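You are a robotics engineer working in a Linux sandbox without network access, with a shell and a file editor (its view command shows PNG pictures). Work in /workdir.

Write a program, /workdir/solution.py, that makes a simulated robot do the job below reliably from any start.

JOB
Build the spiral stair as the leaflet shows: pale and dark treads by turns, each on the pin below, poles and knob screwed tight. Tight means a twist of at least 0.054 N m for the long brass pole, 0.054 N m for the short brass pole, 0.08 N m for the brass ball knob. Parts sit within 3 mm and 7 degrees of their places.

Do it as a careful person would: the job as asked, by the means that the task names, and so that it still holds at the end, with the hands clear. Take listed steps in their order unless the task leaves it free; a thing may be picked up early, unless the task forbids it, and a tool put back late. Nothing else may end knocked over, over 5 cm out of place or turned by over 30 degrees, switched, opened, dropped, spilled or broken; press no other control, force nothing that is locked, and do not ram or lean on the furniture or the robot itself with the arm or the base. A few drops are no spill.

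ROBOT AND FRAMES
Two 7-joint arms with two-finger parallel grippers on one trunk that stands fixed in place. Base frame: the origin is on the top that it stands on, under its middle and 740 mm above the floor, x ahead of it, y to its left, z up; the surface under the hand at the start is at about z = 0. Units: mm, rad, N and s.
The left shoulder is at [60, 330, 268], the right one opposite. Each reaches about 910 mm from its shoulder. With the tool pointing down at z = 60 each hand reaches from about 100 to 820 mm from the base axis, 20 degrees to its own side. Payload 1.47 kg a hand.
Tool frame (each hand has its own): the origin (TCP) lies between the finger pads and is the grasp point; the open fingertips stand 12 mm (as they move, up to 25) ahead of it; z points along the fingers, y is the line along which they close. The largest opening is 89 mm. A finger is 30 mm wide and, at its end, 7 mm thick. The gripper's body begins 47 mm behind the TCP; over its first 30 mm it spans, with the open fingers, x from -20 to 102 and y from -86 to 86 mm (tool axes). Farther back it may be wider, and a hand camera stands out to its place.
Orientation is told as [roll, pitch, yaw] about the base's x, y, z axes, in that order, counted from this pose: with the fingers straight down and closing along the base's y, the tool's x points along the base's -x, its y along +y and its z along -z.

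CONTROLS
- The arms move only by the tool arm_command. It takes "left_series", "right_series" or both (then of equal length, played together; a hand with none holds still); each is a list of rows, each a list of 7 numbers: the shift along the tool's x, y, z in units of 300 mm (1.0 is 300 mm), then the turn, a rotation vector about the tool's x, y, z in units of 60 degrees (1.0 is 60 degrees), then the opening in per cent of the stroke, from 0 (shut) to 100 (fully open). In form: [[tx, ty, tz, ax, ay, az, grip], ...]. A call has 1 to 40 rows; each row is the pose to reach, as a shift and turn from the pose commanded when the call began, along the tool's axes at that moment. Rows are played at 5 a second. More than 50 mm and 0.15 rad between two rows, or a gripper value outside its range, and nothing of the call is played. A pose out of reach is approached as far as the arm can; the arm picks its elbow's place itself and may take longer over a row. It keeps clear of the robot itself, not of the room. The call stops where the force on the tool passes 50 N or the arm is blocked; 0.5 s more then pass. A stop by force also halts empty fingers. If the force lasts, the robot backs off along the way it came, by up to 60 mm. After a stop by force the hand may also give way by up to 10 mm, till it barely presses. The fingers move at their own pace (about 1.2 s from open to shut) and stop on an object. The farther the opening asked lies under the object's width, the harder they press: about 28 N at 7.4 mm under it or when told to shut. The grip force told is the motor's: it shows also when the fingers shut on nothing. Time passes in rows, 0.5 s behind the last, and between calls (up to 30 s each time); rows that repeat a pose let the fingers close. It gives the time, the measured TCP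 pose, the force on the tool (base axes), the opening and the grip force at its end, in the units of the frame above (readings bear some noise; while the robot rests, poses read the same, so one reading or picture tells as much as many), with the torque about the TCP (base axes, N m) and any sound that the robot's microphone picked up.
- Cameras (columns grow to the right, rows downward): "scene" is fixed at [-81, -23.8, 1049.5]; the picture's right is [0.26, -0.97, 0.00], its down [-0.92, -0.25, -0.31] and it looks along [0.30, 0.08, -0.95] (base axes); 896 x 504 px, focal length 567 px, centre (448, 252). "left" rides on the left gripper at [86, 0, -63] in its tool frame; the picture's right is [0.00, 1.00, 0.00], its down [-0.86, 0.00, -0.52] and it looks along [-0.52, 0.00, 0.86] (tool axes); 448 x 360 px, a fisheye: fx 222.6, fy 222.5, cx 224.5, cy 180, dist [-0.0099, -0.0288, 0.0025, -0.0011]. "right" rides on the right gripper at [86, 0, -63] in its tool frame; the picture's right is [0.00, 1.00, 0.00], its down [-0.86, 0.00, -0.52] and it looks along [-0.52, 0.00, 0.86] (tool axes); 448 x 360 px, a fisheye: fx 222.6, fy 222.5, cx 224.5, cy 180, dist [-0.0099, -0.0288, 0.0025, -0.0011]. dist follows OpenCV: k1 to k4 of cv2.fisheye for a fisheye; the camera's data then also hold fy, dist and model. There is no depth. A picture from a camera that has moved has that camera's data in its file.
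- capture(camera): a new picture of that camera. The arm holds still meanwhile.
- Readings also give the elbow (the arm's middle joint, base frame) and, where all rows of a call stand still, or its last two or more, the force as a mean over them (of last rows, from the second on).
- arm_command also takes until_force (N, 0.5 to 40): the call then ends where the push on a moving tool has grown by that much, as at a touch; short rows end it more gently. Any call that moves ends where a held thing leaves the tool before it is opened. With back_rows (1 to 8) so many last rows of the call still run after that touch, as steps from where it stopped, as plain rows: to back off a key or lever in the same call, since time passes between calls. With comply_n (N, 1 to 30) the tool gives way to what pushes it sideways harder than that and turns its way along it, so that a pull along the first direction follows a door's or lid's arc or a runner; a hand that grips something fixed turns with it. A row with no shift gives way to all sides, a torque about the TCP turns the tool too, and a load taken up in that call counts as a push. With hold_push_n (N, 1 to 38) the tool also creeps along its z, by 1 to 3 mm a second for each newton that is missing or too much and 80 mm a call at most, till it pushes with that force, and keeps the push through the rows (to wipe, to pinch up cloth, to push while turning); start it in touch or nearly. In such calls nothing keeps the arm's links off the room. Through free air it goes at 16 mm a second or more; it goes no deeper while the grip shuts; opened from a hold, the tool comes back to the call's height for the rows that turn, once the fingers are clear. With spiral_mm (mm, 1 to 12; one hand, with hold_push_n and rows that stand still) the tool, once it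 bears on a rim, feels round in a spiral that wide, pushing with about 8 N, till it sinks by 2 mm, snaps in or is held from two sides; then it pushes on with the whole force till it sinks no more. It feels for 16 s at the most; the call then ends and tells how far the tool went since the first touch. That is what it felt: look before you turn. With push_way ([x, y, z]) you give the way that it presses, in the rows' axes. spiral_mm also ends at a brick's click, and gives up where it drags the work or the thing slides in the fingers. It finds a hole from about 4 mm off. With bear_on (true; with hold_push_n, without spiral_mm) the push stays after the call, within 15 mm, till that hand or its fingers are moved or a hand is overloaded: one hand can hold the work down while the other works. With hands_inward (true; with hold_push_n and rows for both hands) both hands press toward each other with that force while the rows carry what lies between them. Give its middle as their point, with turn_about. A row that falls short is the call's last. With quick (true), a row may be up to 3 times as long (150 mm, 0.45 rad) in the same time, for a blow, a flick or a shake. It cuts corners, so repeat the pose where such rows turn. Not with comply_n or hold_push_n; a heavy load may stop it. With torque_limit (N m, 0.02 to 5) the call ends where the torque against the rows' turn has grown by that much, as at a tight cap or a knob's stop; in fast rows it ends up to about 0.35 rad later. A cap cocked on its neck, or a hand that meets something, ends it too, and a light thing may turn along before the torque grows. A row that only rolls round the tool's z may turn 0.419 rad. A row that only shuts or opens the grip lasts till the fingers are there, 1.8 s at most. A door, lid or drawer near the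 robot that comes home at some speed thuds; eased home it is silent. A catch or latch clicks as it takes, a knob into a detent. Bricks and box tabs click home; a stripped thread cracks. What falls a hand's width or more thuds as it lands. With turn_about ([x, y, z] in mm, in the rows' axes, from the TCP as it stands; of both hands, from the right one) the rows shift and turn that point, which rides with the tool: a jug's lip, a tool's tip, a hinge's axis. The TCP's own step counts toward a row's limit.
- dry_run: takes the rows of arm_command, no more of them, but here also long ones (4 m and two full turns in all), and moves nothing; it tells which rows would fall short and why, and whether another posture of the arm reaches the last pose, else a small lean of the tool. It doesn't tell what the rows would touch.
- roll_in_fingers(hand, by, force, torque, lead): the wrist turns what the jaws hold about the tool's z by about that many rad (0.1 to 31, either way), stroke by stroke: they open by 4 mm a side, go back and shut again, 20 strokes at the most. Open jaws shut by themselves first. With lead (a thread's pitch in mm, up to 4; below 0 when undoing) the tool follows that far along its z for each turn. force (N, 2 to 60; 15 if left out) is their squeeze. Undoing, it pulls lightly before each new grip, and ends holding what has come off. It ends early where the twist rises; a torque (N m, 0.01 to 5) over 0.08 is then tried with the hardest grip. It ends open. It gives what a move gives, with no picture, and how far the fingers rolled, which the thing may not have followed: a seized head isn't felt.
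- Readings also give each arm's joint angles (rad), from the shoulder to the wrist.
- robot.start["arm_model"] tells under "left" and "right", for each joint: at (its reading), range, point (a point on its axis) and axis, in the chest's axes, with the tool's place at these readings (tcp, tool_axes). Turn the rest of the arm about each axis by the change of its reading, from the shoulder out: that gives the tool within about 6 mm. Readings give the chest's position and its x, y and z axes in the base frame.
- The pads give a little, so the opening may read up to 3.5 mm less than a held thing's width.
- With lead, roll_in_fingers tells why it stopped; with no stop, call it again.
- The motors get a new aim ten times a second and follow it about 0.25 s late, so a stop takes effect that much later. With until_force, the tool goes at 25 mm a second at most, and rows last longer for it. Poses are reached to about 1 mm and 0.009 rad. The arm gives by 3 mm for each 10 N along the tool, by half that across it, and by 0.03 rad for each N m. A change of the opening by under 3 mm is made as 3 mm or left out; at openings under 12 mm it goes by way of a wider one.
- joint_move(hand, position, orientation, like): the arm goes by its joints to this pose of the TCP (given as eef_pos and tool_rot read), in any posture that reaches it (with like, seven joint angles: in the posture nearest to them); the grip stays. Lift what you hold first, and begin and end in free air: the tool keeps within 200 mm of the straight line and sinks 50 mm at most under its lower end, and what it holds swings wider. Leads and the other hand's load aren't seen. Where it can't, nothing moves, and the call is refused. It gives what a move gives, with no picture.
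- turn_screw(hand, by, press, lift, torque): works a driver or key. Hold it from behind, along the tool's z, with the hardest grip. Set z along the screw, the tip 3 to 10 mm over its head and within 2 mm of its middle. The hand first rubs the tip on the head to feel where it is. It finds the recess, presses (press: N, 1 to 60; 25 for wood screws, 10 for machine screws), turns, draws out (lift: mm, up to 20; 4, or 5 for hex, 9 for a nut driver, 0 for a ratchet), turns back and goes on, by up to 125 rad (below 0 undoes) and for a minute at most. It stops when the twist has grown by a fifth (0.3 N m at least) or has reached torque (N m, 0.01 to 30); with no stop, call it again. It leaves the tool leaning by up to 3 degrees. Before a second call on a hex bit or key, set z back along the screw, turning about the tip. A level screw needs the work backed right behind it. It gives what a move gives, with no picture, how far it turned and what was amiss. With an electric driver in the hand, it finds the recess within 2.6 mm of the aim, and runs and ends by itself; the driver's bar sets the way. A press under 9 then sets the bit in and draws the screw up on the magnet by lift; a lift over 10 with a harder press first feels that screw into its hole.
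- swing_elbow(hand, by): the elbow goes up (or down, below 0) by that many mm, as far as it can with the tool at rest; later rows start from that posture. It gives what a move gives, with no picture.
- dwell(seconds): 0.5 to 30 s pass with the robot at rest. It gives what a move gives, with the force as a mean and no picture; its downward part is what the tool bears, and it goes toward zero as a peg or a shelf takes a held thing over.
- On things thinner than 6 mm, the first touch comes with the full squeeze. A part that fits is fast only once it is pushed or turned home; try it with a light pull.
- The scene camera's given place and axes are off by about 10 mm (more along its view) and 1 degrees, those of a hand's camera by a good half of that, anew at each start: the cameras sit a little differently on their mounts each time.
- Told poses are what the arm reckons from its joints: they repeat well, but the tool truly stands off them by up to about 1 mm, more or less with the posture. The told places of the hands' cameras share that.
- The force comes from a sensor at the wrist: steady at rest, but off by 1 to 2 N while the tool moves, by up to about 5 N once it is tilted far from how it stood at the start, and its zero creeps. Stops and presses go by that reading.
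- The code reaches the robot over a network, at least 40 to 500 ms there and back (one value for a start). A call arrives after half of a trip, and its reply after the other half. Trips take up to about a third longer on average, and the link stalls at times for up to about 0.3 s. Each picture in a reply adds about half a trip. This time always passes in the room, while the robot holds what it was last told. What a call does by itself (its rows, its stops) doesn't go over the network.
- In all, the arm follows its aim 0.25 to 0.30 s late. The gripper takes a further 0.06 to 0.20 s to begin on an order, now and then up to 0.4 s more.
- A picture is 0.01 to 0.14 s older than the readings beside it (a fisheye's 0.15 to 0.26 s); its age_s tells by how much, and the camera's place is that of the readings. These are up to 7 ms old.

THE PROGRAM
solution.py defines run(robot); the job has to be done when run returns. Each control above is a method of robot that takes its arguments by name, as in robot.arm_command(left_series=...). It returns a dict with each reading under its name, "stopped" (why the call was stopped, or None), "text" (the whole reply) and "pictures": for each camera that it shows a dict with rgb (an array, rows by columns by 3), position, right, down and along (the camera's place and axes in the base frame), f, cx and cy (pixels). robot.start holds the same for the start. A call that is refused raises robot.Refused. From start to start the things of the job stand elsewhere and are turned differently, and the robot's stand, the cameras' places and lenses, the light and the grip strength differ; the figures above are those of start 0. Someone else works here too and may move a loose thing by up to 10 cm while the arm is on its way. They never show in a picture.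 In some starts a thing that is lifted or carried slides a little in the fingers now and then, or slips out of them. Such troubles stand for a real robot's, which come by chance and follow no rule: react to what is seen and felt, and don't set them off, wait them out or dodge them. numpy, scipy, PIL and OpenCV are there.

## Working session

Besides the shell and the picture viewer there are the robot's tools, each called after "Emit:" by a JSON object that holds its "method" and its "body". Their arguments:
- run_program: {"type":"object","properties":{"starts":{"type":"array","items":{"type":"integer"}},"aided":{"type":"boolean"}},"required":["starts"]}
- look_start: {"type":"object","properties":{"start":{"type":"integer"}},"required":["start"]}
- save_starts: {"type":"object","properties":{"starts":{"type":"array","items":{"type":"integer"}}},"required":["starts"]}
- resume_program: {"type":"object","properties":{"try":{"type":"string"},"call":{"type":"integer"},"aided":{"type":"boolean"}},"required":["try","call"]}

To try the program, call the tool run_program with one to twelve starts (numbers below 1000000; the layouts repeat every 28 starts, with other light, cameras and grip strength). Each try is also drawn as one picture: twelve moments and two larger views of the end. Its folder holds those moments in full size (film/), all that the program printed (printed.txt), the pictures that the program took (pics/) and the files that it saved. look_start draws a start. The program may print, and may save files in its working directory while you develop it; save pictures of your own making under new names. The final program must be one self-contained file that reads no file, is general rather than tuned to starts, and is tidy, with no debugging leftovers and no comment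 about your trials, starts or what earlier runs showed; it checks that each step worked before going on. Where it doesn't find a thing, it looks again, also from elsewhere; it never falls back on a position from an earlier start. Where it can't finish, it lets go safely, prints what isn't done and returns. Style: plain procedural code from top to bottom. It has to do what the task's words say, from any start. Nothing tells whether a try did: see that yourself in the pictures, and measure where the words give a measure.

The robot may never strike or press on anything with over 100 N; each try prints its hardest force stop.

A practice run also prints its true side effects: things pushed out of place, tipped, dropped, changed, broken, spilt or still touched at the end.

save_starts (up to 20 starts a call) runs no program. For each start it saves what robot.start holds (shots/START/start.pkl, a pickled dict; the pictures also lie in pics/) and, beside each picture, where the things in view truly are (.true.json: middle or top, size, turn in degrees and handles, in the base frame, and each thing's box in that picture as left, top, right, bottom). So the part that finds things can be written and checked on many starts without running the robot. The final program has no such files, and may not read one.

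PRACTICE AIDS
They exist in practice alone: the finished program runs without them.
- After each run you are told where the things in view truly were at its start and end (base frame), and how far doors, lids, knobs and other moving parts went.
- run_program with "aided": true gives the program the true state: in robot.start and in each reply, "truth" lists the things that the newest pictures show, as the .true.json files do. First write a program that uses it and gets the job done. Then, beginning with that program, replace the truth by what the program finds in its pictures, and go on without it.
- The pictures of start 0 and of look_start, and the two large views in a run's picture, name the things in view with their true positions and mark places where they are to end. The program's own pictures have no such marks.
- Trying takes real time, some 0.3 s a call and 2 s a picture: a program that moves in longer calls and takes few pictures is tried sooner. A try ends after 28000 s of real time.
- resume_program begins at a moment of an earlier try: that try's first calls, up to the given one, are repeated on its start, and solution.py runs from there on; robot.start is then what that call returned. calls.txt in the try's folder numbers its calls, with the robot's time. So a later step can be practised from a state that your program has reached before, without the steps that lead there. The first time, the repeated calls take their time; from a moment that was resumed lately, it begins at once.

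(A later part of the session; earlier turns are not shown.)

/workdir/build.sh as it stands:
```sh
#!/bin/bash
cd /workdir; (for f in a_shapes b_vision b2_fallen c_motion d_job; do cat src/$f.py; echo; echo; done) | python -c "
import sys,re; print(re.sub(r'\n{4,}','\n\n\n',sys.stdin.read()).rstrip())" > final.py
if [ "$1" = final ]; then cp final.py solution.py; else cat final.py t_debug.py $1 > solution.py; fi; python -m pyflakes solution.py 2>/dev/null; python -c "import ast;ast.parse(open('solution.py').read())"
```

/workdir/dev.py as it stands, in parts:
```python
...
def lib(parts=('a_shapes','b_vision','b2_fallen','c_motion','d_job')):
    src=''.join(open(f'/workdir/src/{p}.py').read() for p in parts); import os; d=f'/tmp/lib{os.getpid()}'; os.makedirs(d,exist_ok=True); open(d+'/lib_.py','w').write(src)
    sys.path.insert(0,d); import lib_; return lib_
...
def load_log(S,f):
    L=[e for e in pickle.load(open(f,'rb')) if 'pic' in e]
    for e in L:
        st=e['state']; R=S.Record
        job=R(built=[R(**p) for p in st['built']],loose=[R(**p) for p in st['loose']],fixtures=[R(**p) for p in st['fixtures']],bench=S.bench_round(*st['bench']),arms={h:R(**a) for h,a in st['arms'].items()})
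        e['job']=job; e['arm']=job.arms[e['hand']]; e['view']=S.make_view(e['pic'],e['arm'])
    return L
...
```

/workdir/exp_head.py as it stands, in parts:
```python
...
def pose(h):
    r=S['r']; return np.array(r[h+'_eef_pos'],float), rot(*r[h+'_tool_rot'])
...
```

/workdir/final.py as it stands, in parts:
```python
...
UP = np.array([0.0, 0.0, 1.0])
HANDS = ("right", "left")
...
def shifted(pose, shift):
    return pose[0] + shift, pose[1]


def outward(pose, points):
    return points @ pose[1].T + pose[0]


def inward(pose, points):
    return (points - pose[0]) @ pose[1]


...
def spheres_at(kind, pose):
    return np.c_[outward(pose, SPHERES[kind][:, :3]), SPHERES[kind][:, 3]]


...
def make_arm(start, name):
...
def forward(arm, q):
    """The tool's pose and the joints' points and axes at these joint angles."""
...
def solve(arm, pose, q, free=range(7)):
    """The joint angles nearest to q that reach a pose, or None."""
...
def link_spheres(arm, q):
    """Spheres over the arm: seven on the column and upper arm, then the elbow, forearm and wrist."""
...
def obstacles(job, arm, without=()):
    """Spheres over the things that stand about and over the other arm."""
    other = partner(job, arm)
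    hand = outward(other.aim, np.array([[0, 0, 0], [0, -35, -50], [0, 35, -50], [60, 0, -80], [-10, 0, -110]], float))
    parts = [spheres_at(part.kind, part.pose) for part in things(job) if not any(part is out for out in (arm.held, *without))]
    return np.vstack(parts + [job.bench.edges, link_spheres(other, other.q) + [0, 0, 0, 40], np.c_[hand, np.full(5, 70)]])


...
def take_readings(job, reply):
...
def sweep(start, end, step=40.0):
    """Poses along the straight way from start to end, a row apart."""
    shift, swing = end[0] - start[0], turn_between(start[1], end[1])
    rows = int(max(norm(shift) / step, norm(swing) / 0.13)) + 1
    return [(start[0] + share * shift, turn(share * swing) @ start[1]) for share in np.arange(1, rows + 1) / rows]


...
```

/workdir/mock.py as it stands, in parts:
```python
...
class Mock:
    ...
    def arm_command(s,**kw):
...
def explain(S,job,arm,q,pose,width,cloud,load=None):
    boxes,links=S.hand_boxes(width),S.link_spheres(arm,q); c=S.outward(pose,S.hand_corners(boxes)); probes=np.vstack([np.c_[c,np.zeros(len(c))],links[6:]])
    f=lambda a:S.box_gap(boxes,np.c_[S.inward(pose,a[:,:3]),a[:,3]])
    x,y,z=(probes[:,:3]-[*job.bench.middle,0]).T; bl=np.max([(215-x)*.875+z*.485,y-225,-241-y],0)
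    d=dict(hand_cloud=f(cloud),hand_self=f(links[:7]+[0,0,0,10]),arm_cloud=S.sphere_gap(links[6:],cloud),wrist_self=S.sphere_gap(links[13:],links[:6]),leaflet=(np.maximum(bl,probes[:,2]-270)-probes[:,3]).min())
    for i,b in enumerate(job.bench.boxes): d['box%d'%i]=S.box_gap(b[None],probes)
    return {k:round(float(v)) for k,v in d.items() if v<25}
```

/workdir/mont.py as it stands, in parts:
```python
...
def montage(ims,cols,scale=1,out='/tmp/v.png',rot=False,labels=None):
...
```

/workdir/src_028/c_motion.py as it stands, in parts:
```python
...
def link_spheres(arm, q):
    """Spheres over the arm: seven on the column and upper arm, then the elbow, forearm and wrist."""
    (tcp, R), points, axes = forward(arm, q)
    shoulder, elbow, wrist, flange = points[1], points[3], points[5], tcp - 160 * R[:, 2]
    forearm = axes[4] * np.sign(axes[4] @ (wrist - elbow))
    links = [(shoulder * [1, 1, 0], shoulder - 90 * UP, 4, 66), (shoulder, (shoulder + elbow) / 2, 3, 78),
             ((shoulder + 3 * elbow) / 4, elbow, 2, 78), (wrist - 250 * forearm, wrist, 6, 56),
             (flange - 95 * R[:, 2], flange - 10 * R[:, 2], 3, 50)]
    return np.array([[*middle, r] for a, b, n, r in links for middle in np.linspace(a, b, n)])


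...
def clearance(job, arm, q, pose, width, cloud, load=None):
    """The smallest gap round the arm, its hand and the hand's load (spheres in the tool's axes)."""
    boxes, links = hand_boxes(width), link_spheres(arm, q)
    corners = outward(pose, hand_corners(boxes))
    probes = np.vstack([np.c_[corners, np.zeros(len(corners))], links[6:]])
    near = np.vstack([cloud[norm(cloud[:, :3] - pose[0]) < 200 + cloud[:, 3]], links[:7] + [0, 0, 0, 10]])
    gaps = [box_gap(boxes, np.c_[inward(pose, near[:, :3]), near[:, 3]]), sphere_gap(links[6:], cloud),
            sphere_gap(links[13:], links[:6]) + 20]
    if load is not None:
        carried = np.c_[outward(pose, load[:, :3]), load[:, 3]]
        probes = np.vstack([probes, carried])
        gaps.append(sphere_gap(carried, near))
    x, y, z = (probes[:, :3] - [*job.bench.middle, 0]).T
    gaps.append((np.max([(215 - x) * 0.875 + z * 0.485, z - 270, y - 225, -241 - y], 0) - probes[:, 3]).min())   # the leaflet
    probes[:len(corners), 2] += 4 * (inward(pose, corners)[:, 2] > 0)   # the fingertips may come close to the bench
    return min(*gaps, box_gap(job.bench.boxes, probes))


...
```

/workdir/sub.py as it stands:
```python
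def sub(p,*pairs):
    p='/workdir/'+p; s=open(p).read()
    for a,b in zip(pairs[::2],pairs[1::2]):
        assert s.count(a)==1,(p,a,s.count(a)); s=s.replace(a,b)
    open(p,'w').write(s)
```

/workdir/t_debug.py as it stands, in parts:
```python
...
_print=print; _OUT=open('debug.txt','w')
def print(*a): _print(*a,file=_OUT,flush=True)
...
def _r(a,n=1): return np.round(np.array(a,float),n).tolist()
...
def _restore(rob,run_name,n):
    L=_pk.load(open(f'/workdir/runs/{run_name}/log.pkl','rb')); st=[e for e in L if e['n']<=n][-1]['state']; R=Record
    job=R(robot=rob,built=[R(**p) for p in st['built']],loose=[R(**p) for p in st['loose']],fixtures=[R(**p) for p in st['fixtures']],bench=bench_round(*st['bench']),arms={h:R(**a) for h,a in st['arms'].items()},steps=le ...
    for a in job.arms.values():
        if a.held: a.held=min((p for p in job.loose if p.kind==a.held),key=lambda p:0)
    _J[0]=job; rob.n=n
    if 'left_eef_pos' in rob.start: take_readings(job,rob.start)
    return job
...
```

View /workdir/runs/032_start29/film.png

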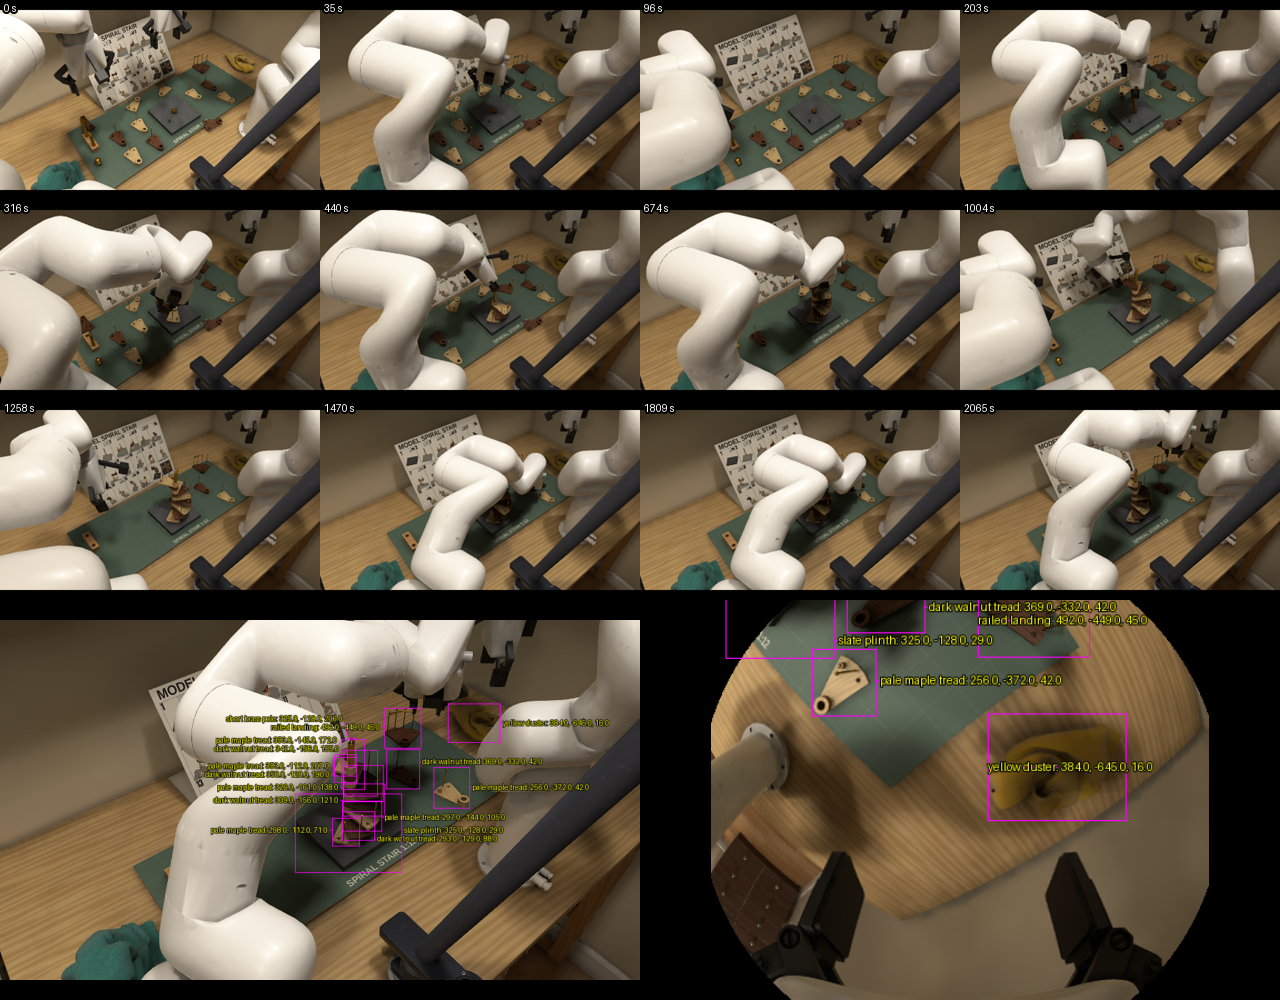

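```bash
cd /workdir; cat > /tmp/a.py <<'E'
import sys; sys.path.insert(0,'/workdir')
from dev import *
import mock
S=lib(); from lib_ import *
L=load_log(S,'/workdir/runs/032_start29/log.pkl')
e=[e for e in L if e['n']==536][0]; job=e['job']; arm=e['arm']
print(np.round(arm.q,2),np.round(arm.pose[0]),np.round(arm.limits.T,2))
cl=obstacles(job,arm)
q=arm.q
for dz in range(0,80,10):
    p=shifted(arm.pose,-dz*UP); q=solve(arm,p,q); print(dz,np.round(q,2),mock.explain(S,job,arm,q,p,40,cl))
    (p,R),points,axes=forward(arm,q); J=np.c_[np.cross(axes,p-points)/300,axes].T; print('   sv',np.round(np.linalg.svd(J)[1][-2:],3))
E
python /tmp/a.py; cat > t_x.py <<'E'

def _run(rob):
    job=_restore(rob,'032_start29',537); arm=job.arms['left']; arm.aim=arm.pose
    for k in range(4):
        goal=shifted(arm.aim,-15*UP)
        rows = [[*(inward(arm.aim, p) / 300), 0,0,0, 45] for p, R in sweep(arm.aim,goal,4)]
        r=take_readings(job,rob.arm_command(left_series=np.array(rows).tolist(),until_force=6)); arm.aim=goal
        _print(r['time'],r['stopped'],_r(arm.pose[0]-goal[0]),_r(arm.q,3),r['left_elbow'],_r(arm.force))
        r=take_readings(job,rob.arm_command(left_series=[[0,0,0,0,0,0,45]]*3))
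        _print('  ',r['time'],r['stopped'],_r(arm.pose[0]-goal[0]),_r(arm.q,3),r['left_elbow'],_r(arm.force))
    _print(r['text'][:300])
E
./build.sh t_x.py
```

```text
[ 1.23  0.67 -0.02  1.59 -0.39  0.45  0.73] [ 326. -329.  115.] [[-3.05 -2.02 -3.05 -0.05 -3.05 -1.66 -3.05]
 [ 3.05  2.06  3.05  3.16  3.05  3.11  3.05]]
0 [ 1.23  0.67 -0.03  1.59 -0.4   0.45  0.73] {}
   sv [0.43  0.322]
10 [ 1.23  0.69 -0.03  1.59 -0.4   0.43  0.74] {}
   sv [0.432 0.319]
20 [ 1.24  0.71 -0.04  1.6  -0.41  0.41  0.75] {}
   sv [0.434 0.317]
30 [ 1.24  0.73 -0.05  1.6  -0.41  0.39  0.76] {}
   sv [0.436 0.315]
40 [ 1.25  0.74 -0.05  1.6  -0.42  0.37  0.77] {'hand_cloud': 23}
   sv [0.438 0.313]
50 [ 1.25  0.76 -0.06  1.59 -0.42  0.35  0.78] {'hand_cloud': 16, 'arm_cloud': 23}
   sv [0.44 0.31]
60 [ 1.25  0.78 -0.07  1.59 -0.43  0.34  0.79] {'hand_cloud': 10, 'arm_cloud': 21, 'box1': 18}
   sv [0.443 0.308]
70 [ 1.26  0.8  -0.07  1.59 -0.43  0.32  0.8 ] {'hand_cloud': 7, 'arm_cloud': 20, 'box0': 18, 'box1': 8}
   sv [0.445 0.306]
```

Emit:
{"method": "resume_program", "body": {"try": "032_start29", "call": 537, "aided": true}}

```text
start 29: the program ran to its end; ended at 1214 s after 8 calls; force stops 0; side effects: ss top is still touched; picture: runs/033_start29/film.png
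truly, at the start (base frame, mm): pale maple tread middle [256.0, -372.0, 42.0], turned -15.0 degrees; dark walnut tread middle [256.0, 28.0, 42.0], turned -15.0 degrees; pale maple tread middle [361.0, -272.0, 42.0], turned -15.0 degrees; dark walnut tread middle [506.0, 182.0, 42.0], turned 158.0 degrees; pale maple tread middle [470.0, -31.0, 42.0], turned 101.0 degrees; dark walnut tread middle [173.0, -218.0, 35.0], turned 60.0 degrees; pale maple tread middle [256.0, 128.0, 42.0], turned -15.0 degrees; dark walnut tread middle [361.0, -372.0, 42.0], turned -15.0 degrees; pale maple tread middle [472.0, -181.0, 42.0], turned -73.0 degrees; dark walnut tread middle [361.0, 128.0, 42.0], turned -15.0 degrees; pale maple tread middle [361.0, 28.0, 42.0], turned -15.0 degrees; railed landing middle [492.0, -449.0, 45.0], turned -73.0 degrees; long brass pole middle [438.0, 215.0, 74.0], turned 90.0 degrees; short brass pole middle [382.0, 215.0, 58.0], turned 90.0 degrees; brass ball knob middle [316.0, 234.0, 21.0], turned 175.0 degrees; slate plinth middle [325.0, -130.0, 29.0], turned -90.0 degrees
truly, at the end (base frame, mm): pale maple tread middle [256.0, -372.0, 42.0], turned -15.0 degrees; dark walnut tread middle [292.0, -129.0, 88.0], turned 151.0 degrees; pale maple tread middle [297.0, -113.0, 71.0], turned 120.0 degrees; dark walnut tread middle [308.0, -157.0, 121.0], turned -149.0 degrees; pale maple tread middle [324.0, -162.0, 138.0], turned -119.0 degrees; dark walnut tread middle [340.0, -157.0, 156.0], turned -89.0 degrees; pale maple tread middle [352.0, -146.0, 173.0], turned -59.0 degrees; dark walnut tread middle [369.0, -332.0, 42.0], turned -17.0 degrees; pale maple tread middle [353.0, -112.0, 207.0], turned 1.0 degrees; dark walnut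 tread middle [357.0, -130.0, 190.0], turned -29.0 degrees; pale maple tread middle [297.0, -145.0, 104.0], turned -179.0 degrees; railed landing middle [492.0, -449.0, 45.0], turned -73.0 degrees; long brass pole middle [324.0, -129.0, 103.0], turned 90.0 degrees; short brass pole middle [325.0, -129.0, 206.0], turned 95.0 degrees; brass ball knob middle [316.0, 232.0, 21.0], turned -135.0 degrees; slate plinth middle [324.0, -129.0, 29.0], turned -90.0 degrees
1203.2 None [-0.1, 0.2, -0.1] [1.236, 0.707, -0.038, 1.597, -0.405, 0.408, 0.745] [138.0, 113.0, 457.0] [-0.5, 0.1, 0.6]
   1204.5 None [-0.1, 0.3, 0.0] [1.236, 0.707, -0.037, 1.597, -0.405, 0.408, 0.745] [138.0, 113.0, 457.0] [-0.5, 0.2, 0.6]
1206.1 None [0.5, 0.3, 0.2] [1.239, 0.735, -0.047, 1.595, -0.412, 0.38, 0.757] [139.0, 107.9, 449.9] [-0.5, 0.1, 0.5]
   1207.5 None [0.4, 0.4, 0.3] [1.239, 0.733, -0.047, 1.597, -0.412, 0.38, 0.757] [139.1, 108.0, 451.0] [-0.5, 0.1, 0.6]
1209.1 None [-0.4, 0.5, -0.2] [1.248, 0.763, -0.059, 1.593, -0.421, 0.354, 0.773] [139.1, 103.0, 444.0] [-0.5, 0.1, 0.1]
   1210.5 None [-0.4, 0.5, -0.1] [1.248, 0.763, -0.059, 1.593, -0.421, 0.354, 0.773] [139.1, 103.0, 444.0] [-0.5, 0.2, 0.3]
1212.0 None [-0.2, 0.7, 0.4] [1.253, 0.792, -0.07, 1.59, -0.428, 0.328, 0.787] [139.9, 97.9, 435.8] [-0.6, -0.1, 0.3]
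   1213.4 None [-0.4, 0.8, 0.1] [1.253, 0.792, -0.07, 1.592, -0.428, 0.328, 0.787] [139.9, 97.9, 435.8] [-0.5, 0.0, 0.2]
time: 1213.4
left_eef_pos: [327.1, -327.9, 50.2]
left_tool_rot: [0.009, 0.494, 2.338]
left_ft_force: [-0.5, 0.0, 0.2]
left_mean force: [-0.63, 0.02, 0.22]
left_moment: [0.0, -0.07, 0.03]
left_gripper_width: 39.9
left_finger_force: 0.0
left_joint angles: [1.253, 0.792, -0.07, 1.592, -0.428, 0.328, 0.
END calls 545 real 6 left 4
```

```bash
cd /workdir; cat > /tmp/a.py <<'E'
import sys; sys.path.insert(0,'/workdir')
from dev import *
import mock
S=lib(); from lib_ import *
L=load_log(S,'/workdir/runs/032_start29/log.pkl')
e=[e for e in L if e['n']==536][0]; job=e['job']; arm=e['arm']
q=np.array([1.253, 0.792, -0.07, 1.592, -0.428, 0.328, 0.787])
(p,R),P,A=forward(arm,q); print(np.round(p)); print(np.round(P)); print(np.round(A,2))
ls=link_spheres(arm,q); print(np.round(ls))
for part in job.built[-4:]:
    sp=spheres_at(part.kind,part.pose); d=cdist(ls[:,:3],sp[:,:3])-ls[:,3:]-sp[:,3]; i,j=np.unravel_index(d.argmin(),d.shape)
    fore=A[4]*np.sign(A[4]@(P[5]-P[3])); B=np.array([fore,A[5],np.cross(fore,A[5])])
    print(part.kind,round(d.min()),i,np.round(sp[j]),'in wrist axes',np.round(B@(sp[j,:3]-P[5])), 'flange',np.round(B@(p-160*R[:,2]-P[5])))
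E
python /tmp/a.py; ls runs/033_start29 runs/032_start29/film
```

```text
[ 328. -327.   50.]
[[  60.  330.  268.]
 [  60.  330.  268.]
 [ 125.  132.  474.]
 [ 140.   98.  437.]
 [ 254. -171.  242.]
 [ 254. -171.  242.]
 [ 279. -276.  182.]]
[[ 0.    0.   -1.  ]
 [ 0.95  0.31  0.  ]
 [-0.22  0.68 -0.7 ]
 [ 0.93  0.36  0.05]
 [-0.28  0.63  0.72]
 [ 0.94  0.04  0.33]
 [-0.32  0.35  0.88]]
[[  60.  330.    0.   66.]
 [  60.  330.   59.   66.]
 [  60.  330.  119.   66.]
 [  60.  330.  178.   66.]
 [  60.  330.  268.   78.]
 [  80.  272.  310.   78.]
 [ 100.  214.  352.   78.]
 [ 120.  156.  394.   78.]
 [ 140.   98.  437.   78.]
 [ 184.  -13.  423.   56.]
 [ 198.  -45.  387.   56.]
 [ 212.  -76.  350.   56.]
 [ 226. -108.  314.   56.]
 [ 240. -139.  278.   56.]
 [ 254. -171.  242.   56.]
 [ 245. -239.  275.   50.]
 [ 259. -254.  237.   50.]
 [ 273. -269.  200.   50.]]
tread 52 14 [ 325. -129.  152.   13.] in wrist axes [ 59.  39. -99.] flange [107.  -0.  44.]
short pole 19 14 [ 324. -129.  240.    7.] in wrist axes [ -5.  67. -46.] flange [107.  -0.  44.]
tread 41 14 [ 325. -129.  169.   13.] in wrist axes [ 46.  44. -89.] flange [107.  -0.  44.]
tread 30 14 [ 325. -129.  186.   13.] in wrist axes [ 34.  50. -79.] flange [107.  -0.  44.]
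runs/032_start29/film:
00_0s.png
01_35s.png
02_96s.png
03_203s.png
04_316s.png
05_440s.png
06_674s.png
07_1004s.png
08_1258s.png
09_1470s.png
10_1809s.png
11_2065s.png

runs/033_start29:
calls.txt
debug.txt
film
film.png
log.pkl
printed.txt
solution.py
```

View /workdir/runs/033_start29/film.png

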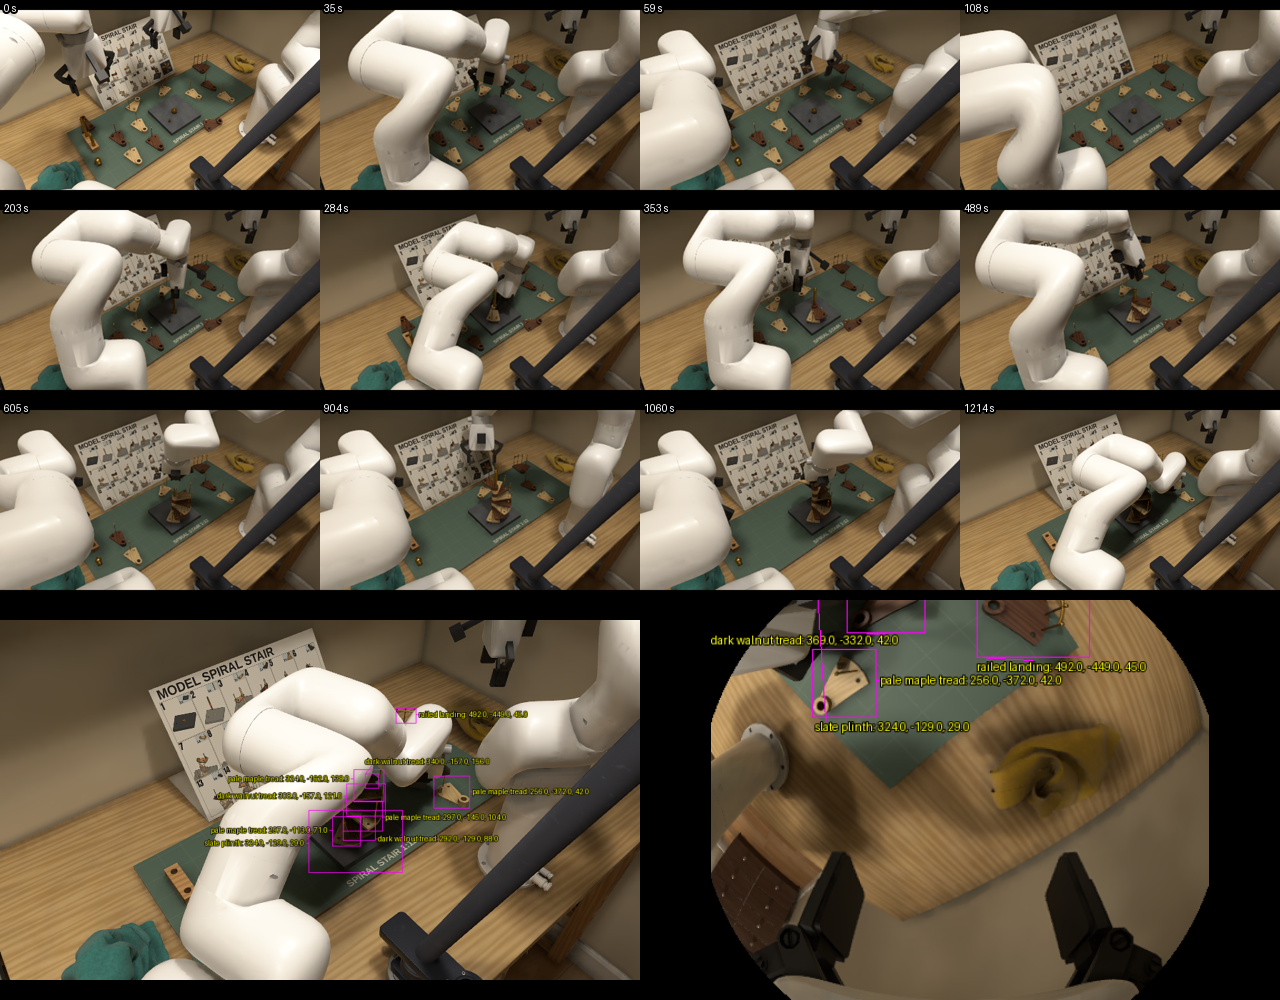

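```bash
cd /workdir; cat > armview.py <<'E'
import sys; sys.path.insert(0,'/workdir')
from dev import *
S=lib(); from lib_ import *
ims=[];lab=[]
for i in sys.argv[1:]:
    st=pickle.load(open(f'shots/{i}/start.pkl','rb')); pic=st['pictures']['scene']
    im=cv2.resize(np.array(pic['rgb']),None,fx=2,fy=2,interpolation=cv2.INTER_CUBIC); eye=np.array(pic['position']); A=np.array([pic['right'],pic['down'],pic['along']])
    def pr(p):
        X=A@(p-eye); return (np.array([pic['cx'],pic['cy']])+pic['f']*X[:2]/X[2])*2, pic['f']/X[2]*2
    for h in HANDS:
        arm=make_arm(st,h); q=np.array(st[h+'_joint angles']); _,P,Ax=forward(arm,q)
        for s in link_spheres(arm,q):
            c,k=pr(s[:3])
            if k>0: cv2.circle(im,tuple(c.astype(int).tolist()),int(s[3]*k),(255,0,255),1,cv2.LINE_AA)
        for j in (3,5):
            for d in range(-100,101,25):
                c,k=pr(P[j]+d*Ax[j]); cv2.circle(im,tuple(c.astype(int).tolist()),3,(255,0,0) if d>0 else (0,0,255),-1)
    ims.append(im); lab.append(i)
montage(ims,2,0.55,labels=lab)
E
python armview.py 0 1 2 3 4 5
```

```text
(no output)
```

View /tmp/v.png

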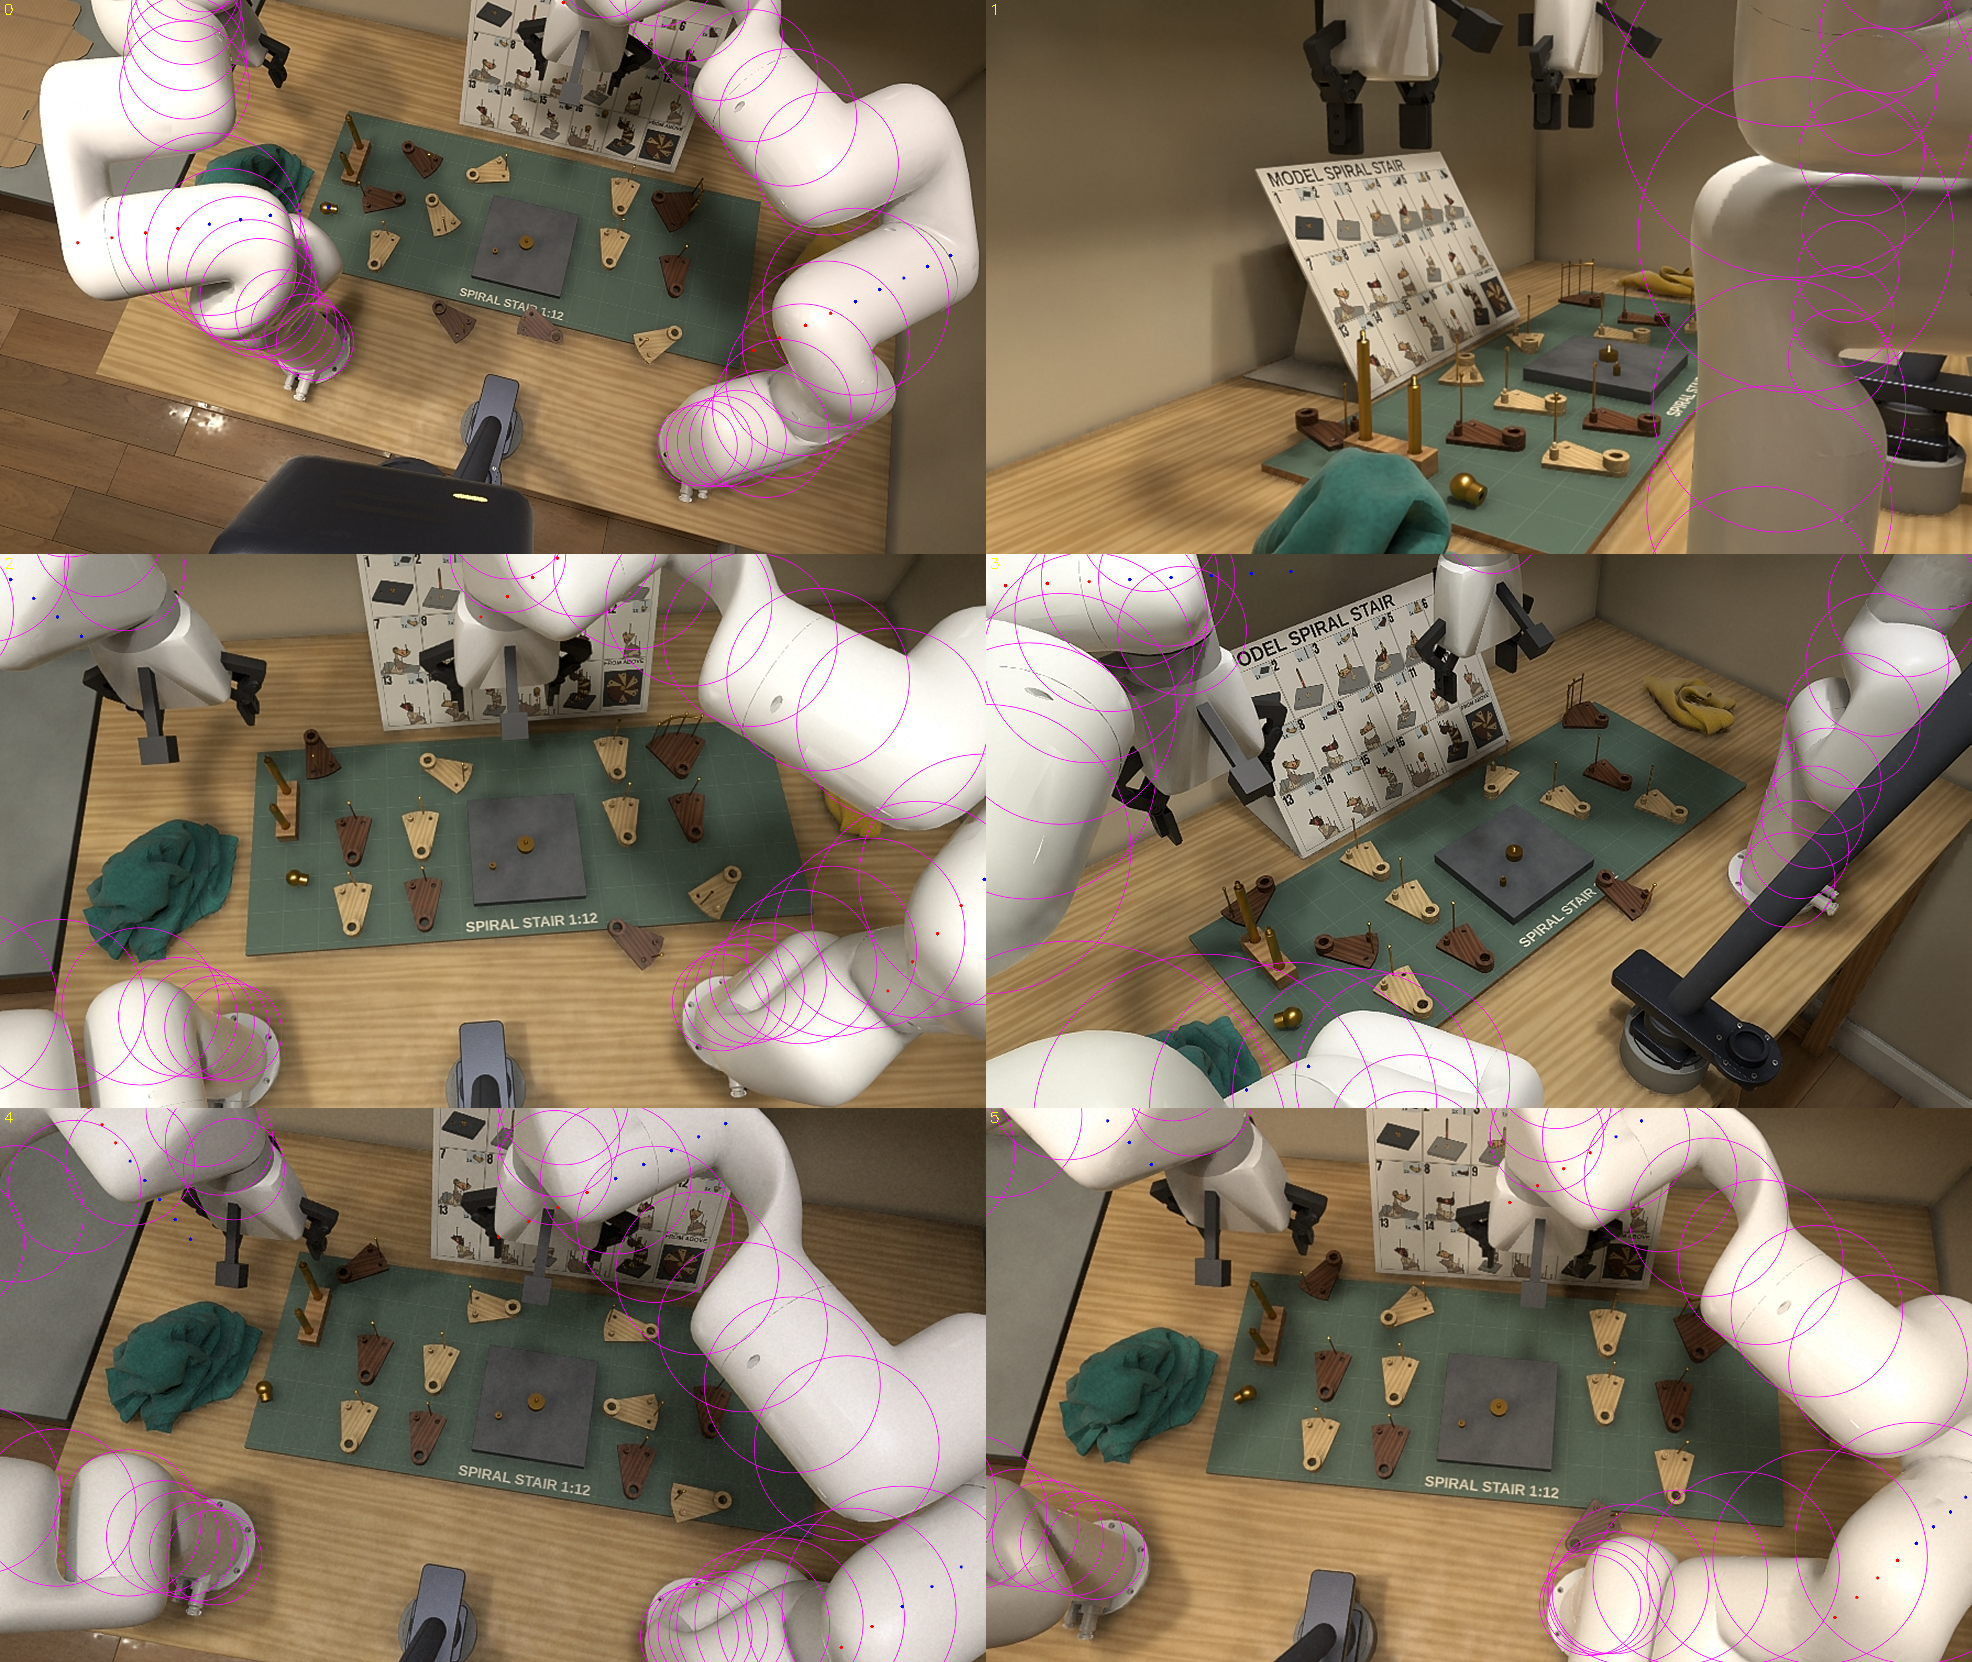

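```bash
cd /workdir; cp -r src src_032; python - <<'E'
from sub import sub
sub('src/c_motion.py','''    """Spheres over the arm: seven on the column and upper arm, then the elbow, forearm and wrist."""''','''    """Spheres over the arm: seven on the column and upper arm, then the elbow, forearm and wrist, which bulge outward."""''',
'''    links = [(shoulder * [1, 1, 0], shoulder - 90 * UP, 4, 66), (shoulder, (shoulder + elbow) / 2, 3, 78),
             ((shoulder + 3 * elbow) / 4, elbow, 2, 78), (wrist - 250 * forearm, wrist, 6, 56),
''','''    bend, out = wrist - 250 * forearm, -arm.side * axes
    links = [(shoulder * [1, 1, 0], shoulder - 90 * UP, 4, 66), (shoulder, (shoulder + elbow) / 2, 3, 78),
             ((shoulder + 3 * elbow) / 4, elbow, 2, 78), (elbow + 80 * out[3], bend + 80 * out[3], 3, 48), (bend, wrist, 6, 56),
             (wrist + 50 * out[5] - 90 * forearm, wrist + 62 * out[5], 3, 46),
''','links[13:]','links[16:]')
E
python armview.py 0 4 5 9 12 20; python why2.py 032_start33 458 | cut -c1-220
```

```text
tread 10 [ 320.84801911 -180.71895914] [('tread', [226.0, -429.0, 12.0]), ('tread', [152.0, -297.0, 2.0]), ('landing', [442.0, -462.0, 12.0]), ('knob', [307.0, 195.0, 19.0]), ('holder', [409.0, 166.0, 10.0])]
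[ 152.3 -297.5    2. ] -57 10 [-0.17 -0.    0.99]Traceback (most recent call last):
  File "/workdir/why2.py", line 15, in <module>
    if gap>-50: best.append((round(float(gap),1),arm.name,g.width,round(heading(tool[1])/DEG),round(180-lean(tool[1])/DEG),mock.explain(S,job,arm,posture(arm,tool),tool,40,cl[0]),bool(find_route(*imagine(job,arm,rest_pose(job,arm)),shifted(tool,75*UP)))))
                                                                                                                           ~~~~~~~~~~~~^^^^^^^^^^^^^^^^^^^^^^^^^^^^^^^^^^^^^^^^^^^
  File "/workdir/mock.py", line 36, in explain
    boxes,links=S.hand_boxes(width),S.link_spheres(arm,q); c=S.outward(pose,S.hand_corners(boxes)); probes=np.vstack([np.c_[c,np.zeros(len(c))],links[6:]])
                                    ~~~~~~~~~~~~~~^^^^^^^
  File "/tmp/lib7978/lib_.py", line 774, in link_spheres
    (tcp, R), points, axes = forward(arm, q)
                             ~~~~~~~^^^^^^^^
  File "/tmp/lib7978/lib_.py", line 735, in forward
    for point, axis, change in zip(arm.points, arm.axes, q - arm.at):
                                                         ~~^~~~~~~~
TypeError: unsupported operand type(s) for -: 'NoneType' and 'float'
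```

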